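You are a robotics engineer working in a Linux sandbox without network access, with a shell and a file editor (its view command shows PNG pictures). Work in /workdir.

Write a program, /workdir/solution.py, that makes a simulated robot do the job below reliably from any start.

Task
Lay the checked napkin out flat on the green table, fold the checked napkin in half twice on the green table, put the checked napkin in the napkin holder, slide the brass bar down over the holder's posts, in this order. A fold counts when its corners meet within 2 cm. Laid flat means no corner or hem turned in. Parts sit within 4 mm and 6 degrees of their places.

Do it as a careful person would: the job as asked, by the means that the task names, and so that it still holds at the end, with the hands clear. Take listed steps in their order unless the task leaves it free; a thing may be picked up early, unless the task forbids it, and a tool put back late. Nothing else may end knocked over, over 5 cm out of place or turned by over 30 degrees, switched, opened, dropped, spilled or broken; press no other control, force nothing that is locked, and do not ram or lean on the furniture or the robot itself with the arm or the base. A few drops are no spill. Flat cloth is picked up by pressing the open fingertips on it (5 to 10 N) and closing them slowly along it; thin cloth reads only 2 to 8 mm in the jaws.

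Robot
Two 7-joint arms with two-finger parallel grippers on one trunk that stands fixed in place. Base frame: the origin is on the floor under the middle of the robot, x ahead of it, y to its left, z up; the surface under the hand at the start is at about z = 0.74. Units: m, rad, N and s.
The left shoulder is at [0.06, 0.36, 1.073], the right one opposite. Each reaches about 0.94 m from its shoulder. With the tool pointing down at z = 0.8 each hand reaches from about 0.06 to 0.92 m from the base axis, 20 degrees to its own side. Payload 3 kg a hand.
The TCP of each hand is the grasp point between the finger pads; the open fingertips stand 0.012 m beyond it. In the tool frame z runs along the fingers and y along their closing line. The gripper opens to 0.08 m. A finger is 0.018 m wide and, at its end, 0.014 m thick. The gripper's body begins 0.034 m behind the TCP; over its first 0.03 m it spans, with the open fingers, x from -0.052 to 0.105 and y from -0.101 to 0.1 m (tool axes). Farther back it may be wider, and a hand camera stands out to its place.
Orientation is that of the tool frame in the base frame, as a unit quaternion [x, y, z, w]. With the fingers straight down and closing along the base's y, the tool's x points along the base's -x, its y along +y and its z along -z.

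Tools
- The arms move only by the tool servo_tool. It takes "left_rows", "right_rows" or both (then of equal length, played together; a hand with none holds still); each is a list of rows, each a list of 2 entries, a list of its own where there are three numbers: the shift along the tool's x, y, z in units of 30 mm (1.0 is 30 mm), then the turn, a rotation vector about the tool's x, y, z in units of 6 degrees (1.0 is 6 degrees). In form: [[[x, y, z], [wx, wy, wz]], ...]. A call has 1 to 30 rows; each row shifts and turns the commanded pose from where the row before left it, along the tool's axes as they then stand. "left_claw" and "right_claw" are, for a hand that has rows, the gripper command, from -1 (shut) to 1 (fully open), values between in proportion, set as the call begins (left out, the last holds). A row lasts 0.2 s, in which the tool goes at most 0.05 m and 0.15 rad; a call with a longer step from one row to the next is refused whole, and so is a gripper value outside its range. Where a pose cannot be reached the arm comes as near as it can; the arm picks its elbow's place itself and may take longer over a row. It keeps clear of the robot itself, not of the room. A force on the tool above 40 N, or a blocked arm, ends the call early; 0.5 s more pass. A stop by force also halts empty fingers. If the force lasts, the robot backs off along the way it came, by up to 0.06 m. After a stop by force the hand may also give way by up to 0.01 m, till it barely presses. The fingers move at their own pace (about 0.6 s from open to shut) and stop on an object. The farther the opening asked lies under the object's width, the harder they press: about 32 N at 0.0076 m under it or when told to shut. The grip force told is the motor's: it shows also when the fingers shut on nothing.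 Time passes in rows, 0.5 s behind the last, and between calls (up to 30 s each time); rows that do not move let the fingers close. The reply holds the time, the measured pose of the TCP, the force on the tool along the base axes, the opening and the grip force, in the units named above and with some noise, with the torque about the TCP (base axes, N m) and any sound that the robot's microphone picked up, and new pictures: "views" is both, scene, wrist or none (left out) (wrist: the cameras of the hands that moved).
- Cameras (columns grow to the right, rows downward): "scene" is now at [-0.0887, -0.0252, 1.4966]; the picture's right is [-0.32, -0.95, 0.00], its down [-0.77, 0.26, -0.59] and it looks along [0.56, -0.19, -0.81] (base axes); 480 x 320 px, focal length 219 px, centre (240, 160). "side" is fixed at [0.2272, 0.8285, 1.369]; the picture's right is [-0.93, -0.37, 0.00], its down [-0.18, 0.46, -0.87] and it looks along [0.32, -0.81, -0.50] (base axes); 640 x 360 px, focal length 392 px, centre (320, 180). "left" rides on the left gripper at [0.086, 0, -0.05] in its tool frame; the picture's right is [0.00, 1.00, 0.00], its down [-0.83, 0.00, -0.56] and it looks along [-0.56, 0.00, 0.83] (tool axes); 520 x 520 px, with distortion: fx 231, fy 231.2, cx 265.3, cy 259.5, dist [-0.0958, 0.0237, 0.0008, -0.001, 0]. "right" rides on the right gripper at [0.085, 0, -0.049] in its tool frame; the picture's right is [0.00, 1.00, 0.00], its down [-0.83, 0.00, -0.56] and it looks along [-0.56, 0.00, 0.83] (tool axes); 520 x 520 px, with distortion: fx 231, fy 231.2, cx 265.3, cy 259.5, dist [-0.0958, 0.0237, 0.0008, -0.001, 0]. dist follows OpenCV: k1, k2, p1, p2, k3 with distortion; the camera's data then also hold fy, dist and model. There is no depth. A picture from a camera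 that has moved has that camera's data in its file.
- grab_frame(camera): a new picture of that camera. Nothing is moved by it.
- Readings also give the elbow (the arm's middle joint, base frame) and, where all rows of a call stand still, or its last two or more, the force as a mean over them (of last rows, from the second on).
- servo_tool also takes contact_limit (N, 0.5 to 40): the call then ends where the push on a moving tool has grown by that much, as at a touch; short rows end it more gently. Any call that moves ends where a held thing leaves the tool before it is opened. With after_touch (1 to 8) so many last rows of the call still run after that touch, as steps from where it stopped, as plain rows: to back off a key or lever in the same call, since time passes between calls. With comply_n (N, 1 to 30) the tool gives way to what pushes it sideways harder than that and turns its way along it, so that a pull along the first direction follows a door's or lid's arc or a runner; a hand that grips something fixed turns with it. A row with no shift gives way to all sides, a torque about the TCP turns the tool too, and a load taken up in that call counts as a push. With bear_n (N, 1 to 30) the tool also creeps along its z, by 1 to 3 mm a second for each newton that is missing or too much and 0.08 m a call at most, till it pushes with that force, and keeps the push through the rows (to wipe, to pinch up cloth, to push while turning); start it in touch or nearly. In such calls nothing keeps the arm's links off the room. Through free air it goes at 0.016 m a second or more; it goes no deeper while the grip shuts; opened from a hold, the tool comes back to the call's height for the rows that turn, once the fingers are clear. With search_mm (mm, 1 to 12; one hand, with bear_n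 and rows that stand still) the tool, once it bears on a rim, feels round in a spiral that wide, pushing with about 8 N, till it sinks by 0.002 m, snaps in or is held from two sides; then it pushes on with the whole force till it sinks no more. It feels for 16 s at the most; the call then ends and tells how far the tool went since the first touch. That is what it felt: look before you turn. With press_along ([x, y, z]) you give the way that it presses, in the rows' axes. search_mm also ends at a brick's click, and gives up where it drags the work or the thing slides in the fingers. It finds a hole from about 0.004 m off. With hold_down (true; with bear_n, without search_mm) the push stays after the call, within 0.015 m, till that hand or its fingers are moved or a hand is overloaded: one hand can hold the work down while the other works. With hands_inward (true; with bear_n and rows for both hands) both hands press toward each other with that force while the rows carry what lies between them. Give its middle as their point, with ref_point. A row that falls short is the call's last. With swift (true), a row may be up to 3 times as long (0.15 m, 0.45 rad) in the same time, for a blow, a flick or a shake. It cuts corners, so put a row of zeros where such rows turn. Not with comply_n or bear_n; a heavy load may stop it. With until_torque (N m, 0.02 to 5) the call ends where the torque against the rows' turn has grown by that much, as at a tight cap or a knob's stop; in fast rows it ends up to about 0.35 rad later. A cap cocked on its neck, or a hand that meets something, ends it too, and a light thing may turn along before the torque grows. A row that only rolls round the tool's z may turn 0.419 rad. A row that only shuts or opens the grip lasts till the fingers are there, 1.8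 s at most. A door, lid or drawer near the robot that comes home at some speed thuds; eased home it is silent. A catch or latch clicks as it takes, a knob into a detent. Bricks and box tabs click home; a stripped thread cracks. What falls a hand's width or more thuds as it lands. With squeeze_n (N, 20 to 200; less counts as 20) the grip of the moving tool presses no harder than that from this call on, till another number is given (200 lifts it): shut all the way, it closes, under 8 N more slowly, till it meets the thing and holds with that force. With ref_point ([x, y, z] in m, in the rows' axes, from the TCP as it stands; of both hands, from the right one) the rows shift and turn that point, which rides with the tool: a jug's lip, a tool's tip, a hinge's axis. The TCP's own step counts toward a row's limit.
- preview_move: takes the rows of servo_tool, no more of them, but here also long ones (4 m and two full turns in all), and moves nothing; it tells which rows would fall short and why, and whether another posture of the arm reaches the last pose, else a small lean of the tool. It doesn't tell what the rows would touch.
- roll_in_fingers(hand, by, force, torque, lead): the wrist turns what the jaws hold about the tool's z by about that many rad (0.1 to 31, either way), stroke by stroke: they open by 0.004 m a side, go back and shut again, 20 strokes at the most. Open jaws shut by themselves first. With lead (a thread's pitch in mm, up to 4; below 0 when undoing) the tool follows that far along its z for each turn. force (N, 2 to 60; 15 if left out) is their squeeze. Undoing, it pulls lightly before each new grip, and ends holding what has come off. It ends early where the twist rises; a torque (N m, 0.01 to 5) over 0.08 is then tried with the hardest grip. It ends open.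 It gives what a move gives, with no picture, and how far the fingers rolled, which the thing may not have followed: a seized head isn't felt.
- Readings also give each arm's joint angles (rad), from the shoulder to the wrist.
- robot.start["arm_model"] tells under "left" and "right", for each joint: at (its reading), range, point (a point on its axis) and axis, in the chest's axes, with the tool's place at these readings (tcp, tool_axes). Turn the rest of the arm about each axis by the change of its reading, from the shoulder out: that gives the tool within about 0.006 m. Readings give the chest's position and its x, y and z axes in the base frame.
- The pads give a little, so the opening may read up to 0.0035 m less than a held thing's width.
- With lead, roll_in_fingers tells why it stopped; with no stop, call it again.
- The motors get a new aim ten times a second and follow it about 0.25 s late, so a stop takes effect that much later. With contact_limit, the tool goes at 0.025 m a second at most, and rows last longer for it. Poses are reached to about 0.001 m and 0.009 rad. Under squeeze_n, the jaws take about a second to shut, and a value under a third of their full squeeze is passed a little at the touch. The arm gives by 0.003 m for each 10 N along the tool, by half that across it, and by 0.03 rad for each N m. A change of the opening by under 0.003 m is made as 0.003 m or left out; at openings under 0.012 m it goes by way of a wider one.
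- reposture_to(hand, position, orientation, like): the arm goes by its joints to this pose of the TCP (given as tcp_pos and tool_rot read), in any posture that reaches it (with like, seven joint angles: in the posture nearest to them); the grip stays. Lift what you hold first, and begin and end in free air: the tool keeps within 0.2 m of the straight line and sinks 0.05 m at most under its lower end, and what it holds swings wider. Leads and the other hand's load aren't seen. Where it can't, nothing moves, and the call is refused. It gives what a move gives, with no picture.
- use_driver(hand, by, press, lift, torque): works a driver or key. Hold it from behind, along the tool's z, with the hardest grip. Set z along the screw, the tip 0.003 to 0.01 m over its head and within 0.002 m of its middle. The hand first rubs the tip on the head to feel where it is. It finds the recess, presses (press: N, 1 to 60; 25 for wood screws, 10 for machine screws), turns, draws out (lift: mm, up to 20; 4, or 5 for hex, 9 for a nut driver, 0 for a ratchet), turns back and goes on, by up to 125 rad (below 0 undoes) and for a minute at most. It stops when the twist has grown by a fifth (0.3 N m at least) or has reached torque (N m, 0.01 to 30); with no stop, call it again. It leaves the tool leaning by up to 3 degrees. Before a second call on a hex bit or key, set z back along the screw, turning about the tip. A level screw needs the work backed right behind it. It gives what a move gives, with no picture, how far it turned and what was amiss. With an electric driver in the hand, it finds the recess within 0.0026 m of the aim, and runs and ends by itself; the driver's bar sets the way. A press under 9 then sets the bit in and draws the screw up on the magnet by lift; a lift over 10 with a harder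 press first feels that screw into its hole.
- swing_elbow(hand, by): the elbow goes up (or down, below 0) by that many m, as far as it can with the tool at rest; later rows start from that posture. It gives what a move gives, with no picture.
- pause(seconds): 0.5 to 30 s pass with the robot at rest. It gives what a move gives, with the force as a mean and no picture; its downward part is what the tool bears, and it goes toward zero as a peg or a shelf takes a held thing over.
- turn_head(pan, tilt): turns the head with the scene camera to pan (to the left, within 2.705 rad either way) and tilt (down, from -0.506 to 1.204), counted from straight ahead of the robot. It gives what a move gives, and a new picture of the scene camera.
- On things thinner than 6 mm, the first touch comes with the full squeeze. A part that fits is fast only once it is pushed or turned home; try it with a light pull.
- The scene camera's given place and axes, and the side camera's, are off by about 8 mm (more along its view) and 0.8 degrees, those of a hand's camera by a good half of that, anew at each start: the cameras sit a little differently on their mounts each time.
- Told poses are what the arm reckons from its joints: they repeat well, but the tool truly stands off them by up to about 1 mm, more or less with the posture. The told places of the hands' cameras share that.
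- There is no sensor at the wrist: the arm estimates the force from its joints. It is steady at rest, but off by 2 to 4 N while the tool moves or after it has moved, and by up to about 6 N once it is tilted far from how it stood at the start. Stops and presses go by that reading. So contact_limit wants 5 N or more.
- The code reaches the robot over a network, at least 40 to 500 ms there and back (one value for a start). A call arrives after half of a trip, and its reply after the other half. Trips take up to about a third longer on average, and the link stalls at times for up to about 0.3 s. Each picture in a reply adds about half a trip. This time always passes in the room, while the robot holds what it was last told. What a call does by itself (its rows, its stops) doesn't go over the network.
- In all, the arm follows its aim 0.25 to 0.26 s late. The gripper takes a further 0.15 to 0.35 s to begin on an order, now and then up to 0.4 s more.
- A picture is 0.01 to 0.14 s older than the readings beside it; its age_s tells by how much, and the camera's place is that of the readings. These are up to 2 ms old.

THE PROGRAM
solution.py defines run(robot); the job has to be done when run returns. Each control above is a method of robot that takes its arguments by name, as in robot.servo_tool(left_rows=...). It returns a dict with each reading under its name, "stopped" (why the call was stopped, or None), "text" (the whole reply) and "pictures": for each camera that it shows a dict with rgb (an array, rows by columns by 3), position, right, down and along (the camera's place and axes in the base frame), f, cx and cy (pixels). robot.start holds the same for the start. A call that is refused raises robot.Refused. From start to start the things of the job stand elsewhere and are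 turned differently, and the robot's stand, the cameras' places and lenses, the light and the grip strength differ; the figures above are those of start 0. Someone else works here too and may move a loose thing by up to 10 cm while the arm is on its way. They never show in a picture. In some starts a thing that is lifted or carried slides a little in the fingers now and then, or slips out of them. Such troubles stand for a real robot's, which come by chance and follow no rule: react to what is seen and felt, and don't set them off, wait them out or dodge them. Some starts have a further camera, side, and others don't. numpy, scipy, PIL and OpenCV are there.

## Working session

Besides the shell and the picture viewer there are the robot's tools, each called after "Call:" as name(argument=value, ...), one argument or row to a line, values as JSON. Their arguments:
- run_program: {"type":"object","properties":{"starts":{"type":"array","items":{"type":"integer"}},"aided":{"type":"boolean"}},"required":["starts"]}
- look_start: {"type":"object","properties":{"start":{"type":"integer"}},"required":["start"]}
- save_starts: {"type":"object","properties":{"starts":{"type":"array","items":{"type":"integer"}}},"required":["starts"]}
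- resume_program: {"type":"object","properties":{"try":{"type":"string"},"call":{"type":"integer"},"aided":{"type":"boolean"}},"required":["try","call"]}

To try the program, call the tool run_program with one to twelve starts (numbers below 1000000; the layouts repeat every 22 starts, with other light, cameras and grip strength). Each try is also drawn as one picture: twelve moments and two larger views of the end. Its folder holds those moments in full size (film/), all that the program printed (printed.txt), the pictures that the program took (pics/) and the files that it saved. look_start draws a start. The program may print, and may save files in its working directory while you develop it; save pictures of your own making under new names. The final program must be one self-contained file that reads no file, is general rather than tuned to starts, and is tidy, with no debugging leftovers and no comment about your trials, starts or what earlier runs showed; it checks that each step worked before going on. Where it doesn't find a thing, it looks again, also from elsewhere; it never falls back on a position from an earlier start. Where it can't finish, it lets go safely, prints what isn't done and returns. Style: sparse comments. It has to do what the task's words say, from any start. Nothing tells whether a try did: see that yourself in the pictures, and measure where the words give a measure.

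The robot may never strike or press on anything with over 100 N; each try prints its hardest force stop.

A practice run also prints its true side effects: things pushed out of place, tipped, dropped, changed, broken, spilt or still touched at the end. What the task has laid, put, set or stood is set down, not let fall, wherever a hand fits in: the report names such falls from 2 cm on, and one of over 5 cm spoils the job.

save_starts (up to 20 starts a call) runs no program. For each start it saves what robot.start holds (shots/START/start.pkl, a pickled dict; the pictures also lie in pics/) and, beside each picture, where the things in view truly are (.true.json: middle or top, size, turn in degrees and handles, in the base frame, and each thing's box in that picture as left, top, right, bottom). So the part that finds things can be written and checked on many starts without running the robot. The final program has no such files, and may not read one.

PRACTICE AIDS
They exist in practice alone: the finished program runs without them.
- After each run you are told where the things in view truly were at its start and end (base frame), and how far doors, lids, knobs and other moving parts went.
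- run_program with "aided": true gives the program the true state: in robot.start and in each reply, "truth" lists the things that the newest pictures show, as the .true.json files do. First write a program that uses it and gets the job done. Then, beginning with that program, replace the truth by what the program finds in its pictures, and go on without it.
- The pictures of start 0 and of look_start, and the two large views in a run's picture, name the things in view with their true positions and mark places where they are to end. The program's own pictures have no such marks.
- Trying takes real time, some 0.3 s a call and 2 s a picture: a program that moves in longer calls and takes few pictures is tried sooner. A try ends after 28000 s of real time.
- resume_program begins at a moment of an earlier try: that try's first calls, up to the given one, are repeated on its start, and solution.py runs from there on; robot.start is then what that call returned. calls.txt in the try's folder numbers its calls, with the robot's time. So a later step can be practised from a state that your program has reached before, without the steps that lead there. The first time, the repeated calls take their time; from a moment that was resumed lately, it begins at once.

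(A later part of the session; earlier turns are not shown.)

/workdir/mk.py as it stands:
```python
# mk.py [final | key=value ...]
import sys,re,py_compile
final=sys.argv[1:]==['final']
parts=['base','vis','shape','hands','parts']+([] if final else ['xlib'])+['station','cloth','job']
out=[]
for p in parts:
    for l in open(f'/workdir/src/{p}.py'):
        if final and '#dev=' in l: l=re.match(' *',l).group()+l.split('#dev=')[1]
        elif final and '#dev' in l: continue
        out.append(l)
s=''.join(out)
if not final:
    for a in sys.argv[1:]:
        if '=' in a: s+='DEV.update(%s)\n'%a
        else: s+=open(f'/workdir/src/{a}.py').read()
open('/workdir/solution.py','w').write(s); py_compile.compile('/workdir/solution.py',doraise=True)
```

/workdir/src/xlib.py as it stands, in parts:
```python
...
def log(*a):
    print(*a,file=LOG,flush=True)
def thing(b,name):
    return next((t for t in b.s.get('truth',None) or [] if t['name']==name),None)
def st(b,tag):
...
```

Call:
run_program(
  starts=[0,1,2,3,4,5,6,7,8,9,10,11],
  aided=true,
)

```text
start 0: the program crashed; ended at 9 s after 5 calls; force stops 0; side effects: none; picture: runs/045_start0/film.png
truly, at the start (base frame, m): checked napkin middle [0.598, -0.769, 0.763], its own corners [[0.69, -0.733, 0.741], [0.639, -0.831, 0.746], [0.643, -0.822, 0.763], [0.462, -0.673, 0.743]], 22% lying open; green table top [0.646, -0.3, 0.74], turned -90.0 degrees; napkin holder top [0.492, -0.02, 0.756], turned -90.0 degrees; brass bar middle [0.327, -0.02, 0.757], turned -90.0 degrees; napkin holder middle [0.492, -0.02, 0.784], turned -90.0 degrees; slim maple board middle [0.455, -0.02, 0.745], turned -90.0 degrees
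truly, at the end (base frame, m): checked napkin middle [0.598, -0.769, 0.763], its own corners [[0.69, -0.733, 0.741], [0.639, -0.831, 0.746], [0.643, -0.822, 0.763], [0.462, -0.673, 0.743]], 22% lying open; green table top [0.646, -0.3, 0.74], turned -90.0 degrees; napkin holder top [0.492, -0.02, 0.756], turned -90.0 degrees; brass bar middle [0.327, -0.02, 0.757], turned -90.0 degrees; napkin holder middle [0.492, -0.02, 0.784], turned -90.0 degrees; slim maple board middle [0.455, -0.02, 0.745], turned -90.0 degrees
Traceback (most recent call last):
  File "solution.py", line 1245, in run
    job.work()
    ~~~~~~~~^^
  File "solution.py", line 1220, in work
    self.find_layout()
    ~~~~~~~~~~~~~~~~^^
  File "solution.py", line 661, in find_layout
    self.find_holder()
    ~~~~~~~~~~~~~~~~^^
  File "solution.py", line 652, in find_holder
    self.holder = self.locate("napkin holder", HOLDER, places, (RIM,), 0.32)
                  ~~~~~~~~~~~^^^^^^^^^^^^^^^^^^^^^^^^^^^^^^^^^^^^^^^^^^^^^^^
  File "solution.py", line 644, in locate
    log('FOUND', name, pose, miss(self.bot, name, pose))  #dev
                             ~~~~^^^^^^^^^^^^^^^^^^^^^^
  File "solution.py", line 552, in miss
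    return t and np.r_[(pose[0]-t['centre'])[:2]*1000,(pose[0][2]-t['centre'][2])*1000,wrap(pose[1]-t['yaw'],180)].round(1)
                                ~^^^^^^^^^^
KeyError: 'centre'

start 1: the program crashed; ended at 9 s after 5 calls; force stops 0; side effects: none; picture: runs/045_start1/film.png
truly, at the start (base frame, m): checked napkin middle [0.519, -0.756, 0.76], its own corners [[0.61, -0.705, 0.741], [0.564, -0.824, 0.752], [0.56, -0.811, 0.757], [0.453, -0.69, 0.741]], 25% lying open; green table top [0.596, -0.35, 0.74], turned -90.0 degrees; napkin holder top [0.442, -0.07, 0.756], turned -90.0 degrees; brass bar middle [0.277, -0.07, 0.757], turned -90.0 degrees; napkin holder middle [0.442, -0.07, 0.784], turned -90.0 degrees; slim maple board middle [0.405, -0.07, 0.745], turned -90.0 degrees
truly, at the end (base frame, m): checked napkin middle [0.519, -0.756, 0.76], its own corners [[0.61, -0.705, 0.741], [0.564, -0.824, 0.752], [0.56, -0.811, 0.757], [0.453, -0.69, 0.741]], 25% lying open; green table top [0.596, -0.35, 0.74], turned -90.0 degrees; napkin holder top [0.442, -0.07, 0.756], turned -90.0 degrees; brass bar middle [0.277, -0.07, 0.757], turned -90.0 degrees; napkin holder middle [0.442, -0.07, 0.784], turned -90.0 degrees; slim maple board middle [0.405, -0.07, 0.745], turned -90.0 degrees
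Traceback (most recent call last):
  File "solution.py", line 1245, in run
    job.work()
    ~~~~~~~~^^
  File "solution.py", line 1220, in work
    self.find_layout()
    ~~~~~~~~~~~~~~~~^^
  File "solution.py", line 661, in find_layout
    self.find_holder()
    ~~~~~~~~~~~~~~~~^^
  File "solution.py", line 652, in find_holder
    self.holder = self.locate("napkin holder", HOLDER, places, (RIM,), 0.32)
                  ~~~~~~~~~~~^^^^^^^^^^^^^^^^^^^^^^^^^^^^^^^^^^^^^^^^^^^^^^^
  File "solution.py", line 644, in locate
    log('FOUND', name, pose, miss(self.bot, name, pose))  #dev
                             ~~~~^^^^^^^^^^^^^^^^^^^^^^
  File "solution.py", line 552, in miss
    return t and np.r_[(pose[0]-t['centre'])[:2]*1000,(pose[0][2]-t['centre'][2])*1000,wrap(pose[1]-t['yaw'],180)].round(1)
                                ~^^^^^^^^^^
KeyError: 'centre'

start 2: the program crashed; ended at 9 s after 5 calls; force stops 0; side effects: none; picture: runs/045_start2/film.png
truly, at the start (base frame, m): checked napkin middle [0.547, -0.731, 0.76], its own corners [[0.65, -0.701, 0.741], [0.567, -0.777, 0.741], [0.573, -0.781, 0.778], [0.492, -0.62, 0.741]], 26% lying open; green table top [0.596, -0.3, 0.74], turned -90.0 degrees; napkin holder top [0.442, -0.02, 0.756], turned -90.0 degrees; brass bar middle [0.277, -0.02, 0.757], turned -90.0 degrees; napkin holder middle [0.442, -0.02, 0.784], turned -90.0 degrees; slim maple board middle [0.405, -0.02, 0.745], turned -90.0 degrees
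truly, at the end (base frame, m): checked napkin middle [0.547, -0.731, 0.76], its own corners [[0.65, -0.701, 0.741], [0.567, -0.777, 0.741], [0.573, -0.781, 0.778], [0.492, -0.62, 0.741]], 26% lying open; green table top [0.596, -0.3, 0.74], turned -90.0 degrees; napkin holder top [0.442, -0.02, 0.756], turned -90.0 degrees; brass bar middle [0.277, -0.02, 0.757], turned -90.0 degrees; napkin holder middle [0.442, -0.02, 0.784], turned -90.0 degrees; slim maple board middle [0.405, -0.02, 0.745], turned -90.0 degrees
Traceback (most recent call last):
  File "solution.py", line 1245, in run
    job.work()
    ~~~~~~~~^^
  File "solution.py", line 1220, in work
    self.find_layout()
    ~~~~~~~~~~~~~~~~^^
  File "solution.py", line 661, in find_layout
    self.find_holder()
    ~~~~~~~~~~~~~~~~^^
  File "solution.py", line 652, in find_holder
    self.holder = self.locate("napkin holder", HOLDER, places, (RIM,), 0.32)
                  ~~~~~~~~~~~^^^^^^^^^^^^^^^^^^^^^^^^^^^^^^^^^^^^^^^^^^^^^^^
  File "solution.py", line 644, in locate
    log('FOUND', name, pose, miss(self.bot, name, pose))  #dev
                             ~~~~^^^^^^^^^^^^^^^^^^^^^^
  File "solution.py", line 552, in miss
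    return t and np.r_[(pose[0]-t['centre'])[:2]*1000,(pose[0][2]-t['centre'][2])*1000,wrap(pose[1]-t['yaw'],180)].round(1)
                                ~^^^^^^^^^^
KeyError: 'centre'

start 3: the program crashed; ended at 9 s after 5 calls; force stops 0; side effects: none; picture: runs/045_start3/film.png
truly, at the start (base frame, m): checked napkin middle [0.598, -0.76, 0.76], its own corners [[0.698, -0.708, 0.741], [0.639, -0.82, 0.741], [0.624, -0.823, 0.756], [0.471, -0.656, 0.741]], 29% lying open; green table top [0.596, -0.3, 0.74], turned -90.0 degrees; napkin holder top [0.442, -0.02, 0.756], turned -90.0 degrees; brass bar middle [0.277, -0.02, 0.757], turned -90.0 degrees; napkin holder middle [0.442, -0.02, 0.784], turned -90.0 degrees; slim maple board middle [0.405, -0.02, 0.745], turned -90.0 degrees
truly, at the end (base frame, m): checked napkin middle [0.598, -0.76, 0.76], its own corners [[0.698, -0.708, 0.741], [0.639, -0.82, 0.741], [0.624, -0.823, 0.756], [0.471, -0.656, 0.741]], 29% lying open; green table top [0.596, -0.3, 0.74], turned -90.0 degrees; napkin holder top [0.442, -0.02, 0.756], turned -90.0 degrees; brass bar middle [0.277, -0.02, 0.757], turned -90.0 degrees; napkin holder middle [0.442, -0.02, 0.784], turned -90.0 degrees; slim maple board middle [0.405, -0.02, 0.745], turned -90.0 degrees
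Traceback (most recent call last):
  File "solution.py", line 1245, in run
    job.work()
    ~~~~~~~~^^
  File "solution.py", line 1220, in work
    self.find_layout()
    ~~~~~~~~~~~~~~~~^^
  File "solution.py", line 661, in find_layout
    self.find_holder()
    ~~~~~~~~~~~~~~~~^^
  File "solution.py", line 652, in find_holder
    self.holder = self.locate("napkin holder", HOLDER, places, (RIM,), 0.32)
                  ~~~~~~~~~~~^^^^^^^^^^^^^^^^^^^^^^^^^^^^^^^^^^^^^^^^^^^^^^^
  File "solution.py", line 644, in locate
    log('FOUND', name, pose, miss(self.bot, name, pose))  #dev
                             ~~~~^^^^^^^^^^^^^^^^^^^^^^
  File "solution.py", line 552, in miss
    return t and np.r_[(pose[0]-t['centre'])[:2]*1000,(pose[0][2]-t['centre'][2])*1000,wrap(pose[1]-t['yaw'],180)].round(1)
                                ~^^^^^^^^^^
KeyError: 'centre'

start 4: the program crashed; ended at 7 s after 3 calls; force stops 0; side effects: none; picture: runs/045_start4/film.png
truly, at the start (base frame, m): checked napkin middle [0.512, -0.759, 0.76], its own corners [[0.605, -0.699, 0.741], [0.573, -0.81, 0.742], [0.557, -0.847, 0.756], [0.433, -0.661, 0.741]], 26% lying open; green table top [0.596, -0.35, 0.74], turned -90.0 degrees; napkin holder top [0.442, -0.07, 0.756], turned -90.0 degrees; brass bar middle [0.258, 0.023, 0.757], turned -99.0 degrees; napkin holder middle [0.442, -0.07, 0.784], turned -90.0 degrees; slim maple board middle [0.405, -0.07, 0.745], turned -90.0 degrees
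truly, at the end (base frame, m): checked napkin middle [0.512, -0.759, 0.76], its own corners [[0.605, -0.699, 0.741], [0.573, -0.81, 0.742], [0.557, -0.847, 0.756], [0.433, -0.661, 0.741]], 26% lying open; green table top [0.596, -0.35, 0.74], turned -90.0 degrees; napkin holder top [0.442, -0.07, 0.756], turned -90.0 degrees; brass bar middle [0.258, 0.023, 0.757], turned -99.0 degrees; napkin holder middle [0.442, -0.07, 0.784], turned -90.0 degrees; slim maple board middle [0.405, -0.07, 0.745], turned -90.0 degrees
Traceback (most recent call last):
  File "solution.py", line 1245, in run
    job.work()
    ~~~~~~~~^^
  File "solution.py", line 1220, in work
    self.find_layout()
    ~~~~~~~~~~~~~~~~^^
  File "solution.py", line 661, in find_layout
    self.find_holder()
    ~~~~~~~~~~~~~~~~^^
  File "solution.py", line 652, in find_holder
    self.holder = self.locate("napkin holder", HOLDER, places, (RIM,), 0.32)
                  ~~~~~~~~~~~^^^^^^^^^^^^^^^^^^^^^^^^^^^^^^^^^^^^^^^^^^^^^^^
  File "solution.py", line 644, in locate
    log('FOUND', name, pose, miss(self.bot, name, pose))  #dev
                             ~~~~^^^^^^^^^^^^^^^^^^^^^^
  File "solution.py", line 552, in miss
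    return t and np.r_[(pose[0]-t['centre'])[:2]*1000,(pose[0][2]-t['centre'][2])*1000,wrap(pose[1]-t['yaw'],180)].round(1)
                                ~^^^^^^^^^^
KeyError: 'centre'

start 5: the program crashed; ended at 8 s after 5 calls; force stops 0; side effects: none; picture: runs/045_start5/film.png
truly, at the start (base frame, m): checked napkin middle [0.522, -0.798, 0.762], its own corners [[0.618, -0.765, 0.741], [0.561, -0.866, 0.741], [0.542, -0.876, 0.783], [0.425, -0.684, 0.741]], 27% lying open; green table top [0.596, -0.35, 0.74], turned -90.0 degrees; napkin holder top [0.442, -0.07, 0.756], turned -90.0 degrees; brass bar middle [0.277, -0.07, 0.757], turned -90.0 degrees; napkin holder middle [0.442, -0.07, 0.784], turned -90.0 degrees; slim maple board middle [0.405, -0.07, 0.745], turned -90.0 degrees
truly, at the end (base frame, m): checked napkin middle [0.522, -0.798, 0.762], its own corners [[0.618, -0.765, 0.741], [0.561, -0.866, 0.741], [0.542, -0.876, 0.783], [0.425, -0.684, 0.741]], 27% lying open; green table top [0.596, -0.35, 0.74], turned -90.0 degrees; napkin holder top [0.442, -0.07, 0.756], turned -90.0 degrees; brass bar middle [0.277, -0.07, 0.757], turned -90.0 degrees; napkin holder middle [0.442, -0.07, 0.784], turned -90.0 degrees; slim maple board middle [0.405, -0.07, 0.745], turned -90.0 degrees
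Traceback (most recent call last):
  File "solution.py", line 1245, in run
    job.work()
    ~~~~~~~~^^
  File "solution.py", line 1220, in work
    self.find_layout()
    ~~~~~~~~~~~~~~~~^^
  File "solution.py", line 661, in find_layout
    self.find_holder()
    ~~~~~~~~~~~~~~~~^^
  File "solution.py", line 652, in find_holder
    self.holder = self.locate("napkin holder", HOLDER, places, (RIM,), 0.32)
                  ~~~~~~~~~~~^^^^^^^^^^^^^^^^^^^^^^^^^^^^^^^^^^^^^^^^^^^^^^^
  File "solution.py", line 644, in locate
    log('FOUND', name, pose, miss(self.bot, name, pose))  #dev
                             ~~~~^^^^^^^^^^^^^^^^^^^^^^
  File "solution.py", line 552, in miss
    return t and np.r_[(pose[0]-t['centre'])[:2]*1000,(pose[0][2]-t['centre'][2])*1000,wrap(pose[1]-t['yaw'],180)].round(1)
                                ~^^^^^^^^^^
KeyError: 'centre'

start 6: the program crashed; ended at 9 s after 5 calls; force stops 0; side effects: none; picture: runs/045_start6/film.png
truly, at the start (base frame, m): checked napkin middle [0.574, -0.739, 0.761], its own corners [[0.666, -0.684, 0.743], [0.623, -0.794, 0.74], [0.603, -0.833, 0.766], [0.486, -0.656, 0.741]], 23% lying open; green table top [0.646, -0.3, 0.74], turned -90.0 degrees; napkin holder top [0.492, -0.02, 0.756], turned -90.0 degrees; brass bar middle [0.315, 0.0, 0.757], turned -94.0 degrees; napkin holder middle [0.492, -0.02, 0.784], turned -90.0 degrees; slim maple board middle [0.455, -0.02, 0.745], turned -90.0 degrees
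truly, at the end (base frame, m): checked napkin middle [0.574, -0.739, 0.761], its own corners [[0.666, -0.684, 0.743], [0.623, -0.794, 0.74], [0.603, -0.833, 0.766], [0.486, -0.656, 0.741]], 23% lying open; green table top [0.646, -0.3, 0.74], turned -90.0 degrees; napkin holder top [0.492, -0.02, 0.756], turned -90.0 degrees; brass bar middle [0.315, 0.0, 0.757], turned -94.0 degrees; napkin holder middle [0.492, -0.02, 0.784], turned -90.0 degrees; slim maple board middle [0.455, -0.02, 0.745], turned -90.0 degrees
Traceback (most recent call last):
  File "solution.py", line 1245, in run
    job.work()
    ~~~~~~~~^^
  File "solution.py", line 1220, in work
    self.find_layout()
    ~~~~~~~~~~~~~~~~^^
  File "solution.py", line 661, in find_layout
    self.find_holder()
    ~~~~~~~~~~~~~~~~^^
  File "solution.py", line 652, in find_holder
    self.holder = self.locate("napkin holder", HOLDER, places, (RIM,), 0.32)
                  ~~~~~~~~~~~^^^^^^^^^^^^^^^^^^^^^^^^^^^^^^^^^^^^^^^^^^^^^^^
  File "solution.py", line 644, in locate
    log('FOUND', name, pose, miss(self.bot, name, pose))  #dev
                             ~~~~^^^^^^^^^^^^^^^^^^^^^^
  File "solution.py", line 552, in miss
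    return t and np.r_[(pose[0]-t['centre'])[:2]*1000,(pose[0][2]-t['centre'][2])*1000,wrap(pose[1]-t['yaw'],180)].round(1)
                                ~^^^^^^^^^^
KeyError: 'centre'

start 7: the program crashed; ended at 9 s after 5 calls; force stops 0; side effects: none; picture: runs/045_start7/film.png
truly, at the start (base frame, m): checked napkin middle [0.591, -0.734, 0.761], its own corners [[0.691, -0.693, 0.741], [0.62, -0.771, 0.74], [0.615, -0.762, 0.786], [0.457, -0.628, 0.741]], 29% lying open; green table top [0.596, -0.3, 0.74], turned -90.0 degrees; napkin holder top [0.442, -0.02, 0.756], turned -90.0 degrees; brass bar middle [0.267, 0.074, 0.757], turned -103.0 degrees; napkin holder middle [0.442, -0.02, 0.784], turned -90.0 degrees; slim maple board middle [0.405, -0.02, 0.745], turned -90.0 degrees
truly, at the end (base frame, m): checked napkin middle [0.591, -0.734, 0.761], its own corners [[0.691, -0.693, 0.741], [0.62, -0.771, 0.74], [0.615, -0.762, 0.786], [0.457, -0.628, 0.741]], 29% lying open; green table top [0.596, -0.3, 0.74], turned -90.0 degrees; napkin holder top [0.442, -0.02, 0.756], turned -90.0 degrees; brass bar middle [0.267, 0.074, 0.757], turned -103.0 degrees; napkin holder middle [0.442, -0.02, 0.784], turned -90.0 degrees; slim maple board middle [0.405, -0.02, 0.745], turned -90.0 degrees
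Traceback (most recent call last):
  File "solution.py", line 1245, in run
    job.work()
    ~~~~~~~~^^
  File "solution.py", line 1220, in work
    self.find_layout()
    ~~~~~~~~~~~~~~~~^^
  File "solution.py", line 661, in find_layout
    self.find_holder()
    ~~~~~~~~~~~~~~~~^^
  File "solution.py", line 652, in find_holder
    self.holder = self.locate("napkin holder", HOLDER, places, (RIM,), 0.32)
                  ~~~~~~~~~~~^^^^^^^^^^^^^^^^^^^^^^^^^^^^^^^^^^^^^^^^^^^^^^^
  File "solution.py", line 644, in locate
    log('FOUND', name, pose, miss(self.bot, name, pose))  #dev
                             ~~~~^^^^^^^^^^^^^^^^^^^^^^
  File "solution.py", line 552, in miss
    return t and np.r_[(pose[0]-t['centre'])[:2]*1000,(pose[0][2]-t['centre'][2])*1000,wrap(pose[1]-t['yaw'],180)].round(1)
                                ~^^^^^^^^^^
KeyError: 'centre'

start 8: the program crashed; ended at 9 s after 5 calls; force stops 0; side effects: none; picture: runs/045_start8/film.png
truly, at the start (base frame, m): checked napkin middle [0.583, -0.72, 0.763], its own corners [[0.674, -0.669, 0.741], [0.669, -0.782, 0.741], [0.634, -0.823, 0.755], [0.493, -0.645, 0.741]], 27% lying open; green table top [0.646, -0.3, 0.74], turned -90.0 degrees; napkin holder top [0.492, -0.02, 0.756], turned -90.0 degrees; brass bar middle [0.327, -0.02, 0.757], turned -90.0 degrees; napkin holder middle [0.492, -0.02, 0.784], turned -90.0 degrees; slim maple board middle [0.455, -0.02, 0.745], turned -90.0 degrees
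truly, at the end (base frame, m): checked napkin middle [0.583, -0.72, 0.763], its own corners [[0.674, -0.669, 0.741], [0.669, -0.782, 0.741], [0.634, -0.823, 0.755], [0.493, -0.645, 0.741]], 27% lying open; green table top [0.646, -0.3, 0.74], turned -90.0 degrees; napkin holder top [0.492, -0.02, 0.756], turned -90.0 degrees; brass bar middle [0.327, -0.02, 0.757], turned -90.0 degrees; napkin holder middle [0.492, -0.02, 0.784], turned -90.0 degrees; slim maple board middle [0.455, -0.02, 0.745], turned -90.0 degrees
Traceback (most recent call last):
  File "solution.py", line 1245, in run
    job.work()
    ~~~~~~~~^^
  File "solution.py", line 1220, in work
    self.find_layout()
    ~~~~~~~~~~~~~~~~^^
  File "solution.py", line 661, in find_layout
    self.find_holder()
    ~~~~~~~~~~~~~~~~^^
  File "solution.py", line 652, in find_holder
    self.holder = self.locate("napkin holder", HOLDER, places, (RIM,), 0.32)
                  ~~~~~~~~~~~^^^^^^^^^^^^^^^^^^^^^^^^^^^^^^^^^^^^^^^^^^^^^^^
  File "solution.py", line 644, in locate
    log('FOUND', name, pose, miss(self.bot, name, pose))  #dev
                             ~~~~^^^^^^^^^^^^^^^^^^^^^^
  File "solution.py", line 552, in miss
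    return t and np.r_[(pose[0]-t['centre'])[:2]*1000,(pose[0][2]-t['centre'][2])*1000,wrap(pose[1]-t['yaw'],180)].round(1)
                                ~^^^^^^^^^^
KeyError: 'centre'

start 9: the program crashed; ended at 6 s after 3 calls; force stops 0; side effects: none; picture: runs/045_start9/film.png
truly, at the start (base frame, m): checked napkin middle [0.631, -0.789, 0.763], its own corners [[0.723, -0.776, 0.747], [0.648, -0.866, 0.741], [0.667, -0.858, 0.761], [0.587, -0.676, 0.741]], 21% lying open; green table top [0.596, -0.35, 0.74], turned -90.0 degrees; napkin holder top [0.442, -0.07, 0.756], turned -90.0 degrees; brass bar middle [0.277, -0.07, 0.757], turned -90.0 degrees; napkin holder middle [0.442, -0.07, 0.784], turned -90.0 degrees; slim maple board middle [0.405, -0.07, 0.745], turned -90.0 degrees
truly, at the end (base frame, m): checked napkin middle [0.631, -0.789, 0.763], its own corners [[0.723, -0.776, 0.747], [0.648, -0.866, 0.741], [0.667, -0.858, 0.761], [0.587, -0.676, 0.741]], 21% lying open; green table top [0.596, -0.35, 0.74], turned -90.0 degrees; napkin holder top [0.442, -0.07, 0.756], turned -90.0 degrees; brass bar middle [0.277, -0.07, 0.757], turned -90.0 degrees; napkin holder middle [0.442, -0.07, 0.784], turned -90.0 degrees; slim maple board middle [0.405, -0.07, 0.745], turned -90.0 degrees
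Traceback (most recent call last):
  File "solution.py", line 1245, in run
    job.work()
    ~~~~~~~~^^
  File "solution.py", line 1220, in work
    self.find_layout()
    ~~~~~~~~~~~~~~~~^^
  File "solution.py", line 661, in find_layout
    self.find_holder()
    ~~~~~~~~~~~~~~~~^^
  File "solution.py", line 652, in find_holder
    self.holder = self.locate("napkin holder", HOLDER, places, (RIM,), 0.32)
                  ~~~~~~~~~~~^^^^^^^^^^^^^^^^^^^^^^^^^^^^^^^^^^^^^^^^^^^^^^^
  File "solution.py", line 644, in locate
    log('FOUND', name, pose, miss(self.bot, name, pose))  #dev
                             ~~~~^^^^^^^^^^^^^^^^^^^^^^
  File "solution.py", line 552, in miss
    return t and np.r_[(pose[0]-t['centre'])[:2]*1000,(pose[0][2]-t['centre'][2])*1000,wrap(pose[1]-t['yaw'],180)].round(1)
                                ~^^^^^^^^^^
KeyError: 'centre'

start 10: the program crashed; ended at 11 s after 5 calls; force stops 0; side effects: none; picture: runs/045_start10/film.png
truly, at the start (base frame, m): checked napkin middle [0.623, -0.721, 0.76], its own corners [[0.719, -0.656, 0.741], [0.673, -0.779, 0.757], [0.659, -0.769, 0.754], [0.512, -0.626, 0.741]], 28% lying open; green table top [0.646, -0.3, 0.74], turned -90.0 degrees; napkin holder top [0.492, -0.02, 0.756], turned -90.0 degrees; brass bar middle [0.316, 0.005, 0.757], turned -76.0 degrees; napkin holder middle [0.492, -0.02, 0.784], turned -90.0 degrees; slim maple board middle [0.455, -0.02, 0.745], turned -90.0 degrees
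truly, at the end (base frame, m): checked napkin middle [0.623, -0.721, 0.76], its own corners [[0.719, -0.656, 0.741], [0.673, -0.779, 0.757], [0.659, -0.769, 0.754], [0.512, -0.626, 0.741]], 28% lying open; green table top [0.646, -0.3, 0.74], turned -90.0 degrees; napkin holder top [0.492, -0.02, 0.756], turned -90.0 degrees; brass bar middle [0.316, 0.005, 0.757], turned -76.0 degrees; napkin holder middle [0.492, -0.02, 0.784], turned -90.0 degrees; slim maple board middle [0.455, -0.02, 0.745], turned -90.0 degrees
Traceback (most recent call last):
  File "solution.py", line 1245, in run
    job.work()
    ~~~~~~~~^^
  File "solution.py", line 1220, in work
    self.find_layout()
    ~~~~~~~~~~~~~~~~^^
  File "solution.py", line 661, in find_layout
    self.find_holder()
    ~~~~~~~~~~~~~~~~^^
  File "solution.py", line 652, in find_holder
    self.holder = self.locate("napkin holder", HOLDER, places, (RIM,), 0.32)
                  ~~~~~~~~~~~^^^^^^^^^^^^^^^^^^^^^^^^^^^^^^^^^^^^^^^^^^^^^^^
  File "solution.py", line 644, in locate
    log('FOUND', name, pose, miss(self.bot, name, pose))  #dev
                             ~~~~^^^^^^^^^^^^^^^^^^^^^^
  File "solution.py", line 552, in miss
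    return t and np.r_[(pose[0]-t['centre'])[:2]*1000,(pose[0][2]-t['centre'][2])*1000,wrap(pose[1]-t['yaw'],180)].round(1)
                                ~^^^^^^^^^^
KeyError: 'centre'

start 11: the program crashed; ended at 10 s after 5 calls; force stops 0; side effects: none; picture: runs/045_start11/film.png
truly, at the start (base frame, m): checked napkin middle [0.56, -0.775, 0.759], its own corners [[0.645, -0.724, 0.741], [0.623, -0.835, 0.761], [0.604, -0.877, 0.741], [0.488, -0.697, 0.741]], 27% lying open; green table top [0.596, -0.35, 0.74], turned -90.0 degrees; napkin holder top [0.442, -0.07, 0.756], turned -90.0 degrees; brass bar middle [0.277, -0.07, 0.757], turned -90.0 degrees; napkin holder middle [0.442, -0.07, 0.784], turned -90.0 degrees; slim maple board middle [0.405, -0.07, 0.745], turned -90.0 degrees
truly, at the end (base frame, m): checked napkin middle [0.56, -0.775, 0.759], its own corners [[0.645, -0.724, 0.741], [0.623, -0.835, 0.761], [0.604, -0.877, 0.741], [0.488, -0.697, 0.741]], 27% lying open; green table top [0.596, -0.35, 0.74], turned -90.0 degrees; napkin holder top [0.442, -0.07, 0.756], turned -90.0 degrees; brass bar middle [0.277, -0.07, 0.757], turned -90.0 degrees; napkin holder middle [0.442, -0.07, 0.784], turned -90.0 degrees; slim maple board middle [0.405, -0.07, 0.745], turned -90.0 degrees
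Traceback (most recent call last):
  File "solution.py", line 1245, in run
    job.work()
    ~~~~~~~~^^
  File "solution.py", line 1220, in work
    self.find_layout()
    ~~~~~~~~~~~~~~~~^^
  File "solution.py", line 661, in find_layout
    self.find_holder()
    ~~~~~~~~~~~~~~~~^^
  File "solution.py", line 652, in find_holder
    self.holder = self.locate("napkin holder", HOLDER, places, (RIM,), 0.32)
                  ~~~~~~~~~~~^^^^^^^^^^^^^^^^^^^^^^^^^^^^^^^^^^^^^^^^^^^^^^^
  File "solution.py", line 644, in locate
    log('FOUND', name, pose, miss(self.bot, name, pose))  #dev
                             ~~~~^^^^^^^^^^^^^^^^^^^^^^
  File "solution.py", line 552, in miss
    return t and np.r_[(pose[0]-t['centre'])[:2]*1000,(pose[0][2]-t['centre'][2])*1000,wrap(pose[1]-t['yaw'],180)].round(1)
                                ~^^^^^^^^^^
KeyError: 'centre'
```

```bash
cd /workdir; sed -i "s/if t\['name'\]==name),None)/if t['name']==name and 'centre' in t),None)/" src/xlib.py
cat > src/guard.py <<'E'
_run=run
def run(robot):
    import traceback
    try: _run(robot)
    except Exception: log('CRASH',traceback.format_exc()); print('CRASH')
E
python3 mk.py bar=True guard
```

```text
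(no output)
```

Call:
run_program(
  starts=[7],
  aided=true,
)

```text
start 7: the program ran to its end; ended at 406 s after 341 calls; force stops 0; side effects: none; picture: runs/046_start7/film.png
truly, at the start (base frame, m): checked napkin middle [0.591, -0.734, 0.761], its own corners [[0.691, -0.693, 0.741], [0.62, -0.771, 0.74], [0.615, -0.762, 0.786], [0.457, -0.628, 0.741]], 29% lying open; green table top [0.596, -0.3, 0.74], turned -90.0 degrees; napkin holder top [0.442, -0.02, 0.756], turned -90.0 degrees; brass bar middle [0.267, 0.074, 0.757], turned -103.0 degrees; napkin holder middle [0.442, -0.02, 0.784], turned -90.0 degrees; slim maple board middle [0.405, -0.02, 0.745], turned -90.0 degrees
truly, at the end (base frame, m): checked napkin middle [0.591, -0.734, 0.761], its own corners [[0.691, -0.693, 0.741], [0.62, -0.771, 0.74], [0.615, -0.762, 0.786], [0.457, -0.628, 0.741]], 29% lying open; green table top [0.596, -0.3, 0.74], turned -90.0 degrees; napkin holder top [0.428, 0.071, 0.756], turned -101.0 degrees; brass bar middle [0.283, 0.108, 0.757], turned -101.0 degrees; napkin holder middle [0.428, 0.071, 0.784], turned -101.0 degrees; slim maple board middle [0.405, -0.019, 0.745], turned -90.0 degrees
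Stopped: the bar did not go over the posts. Not done: sliding the bar over the posts.
```

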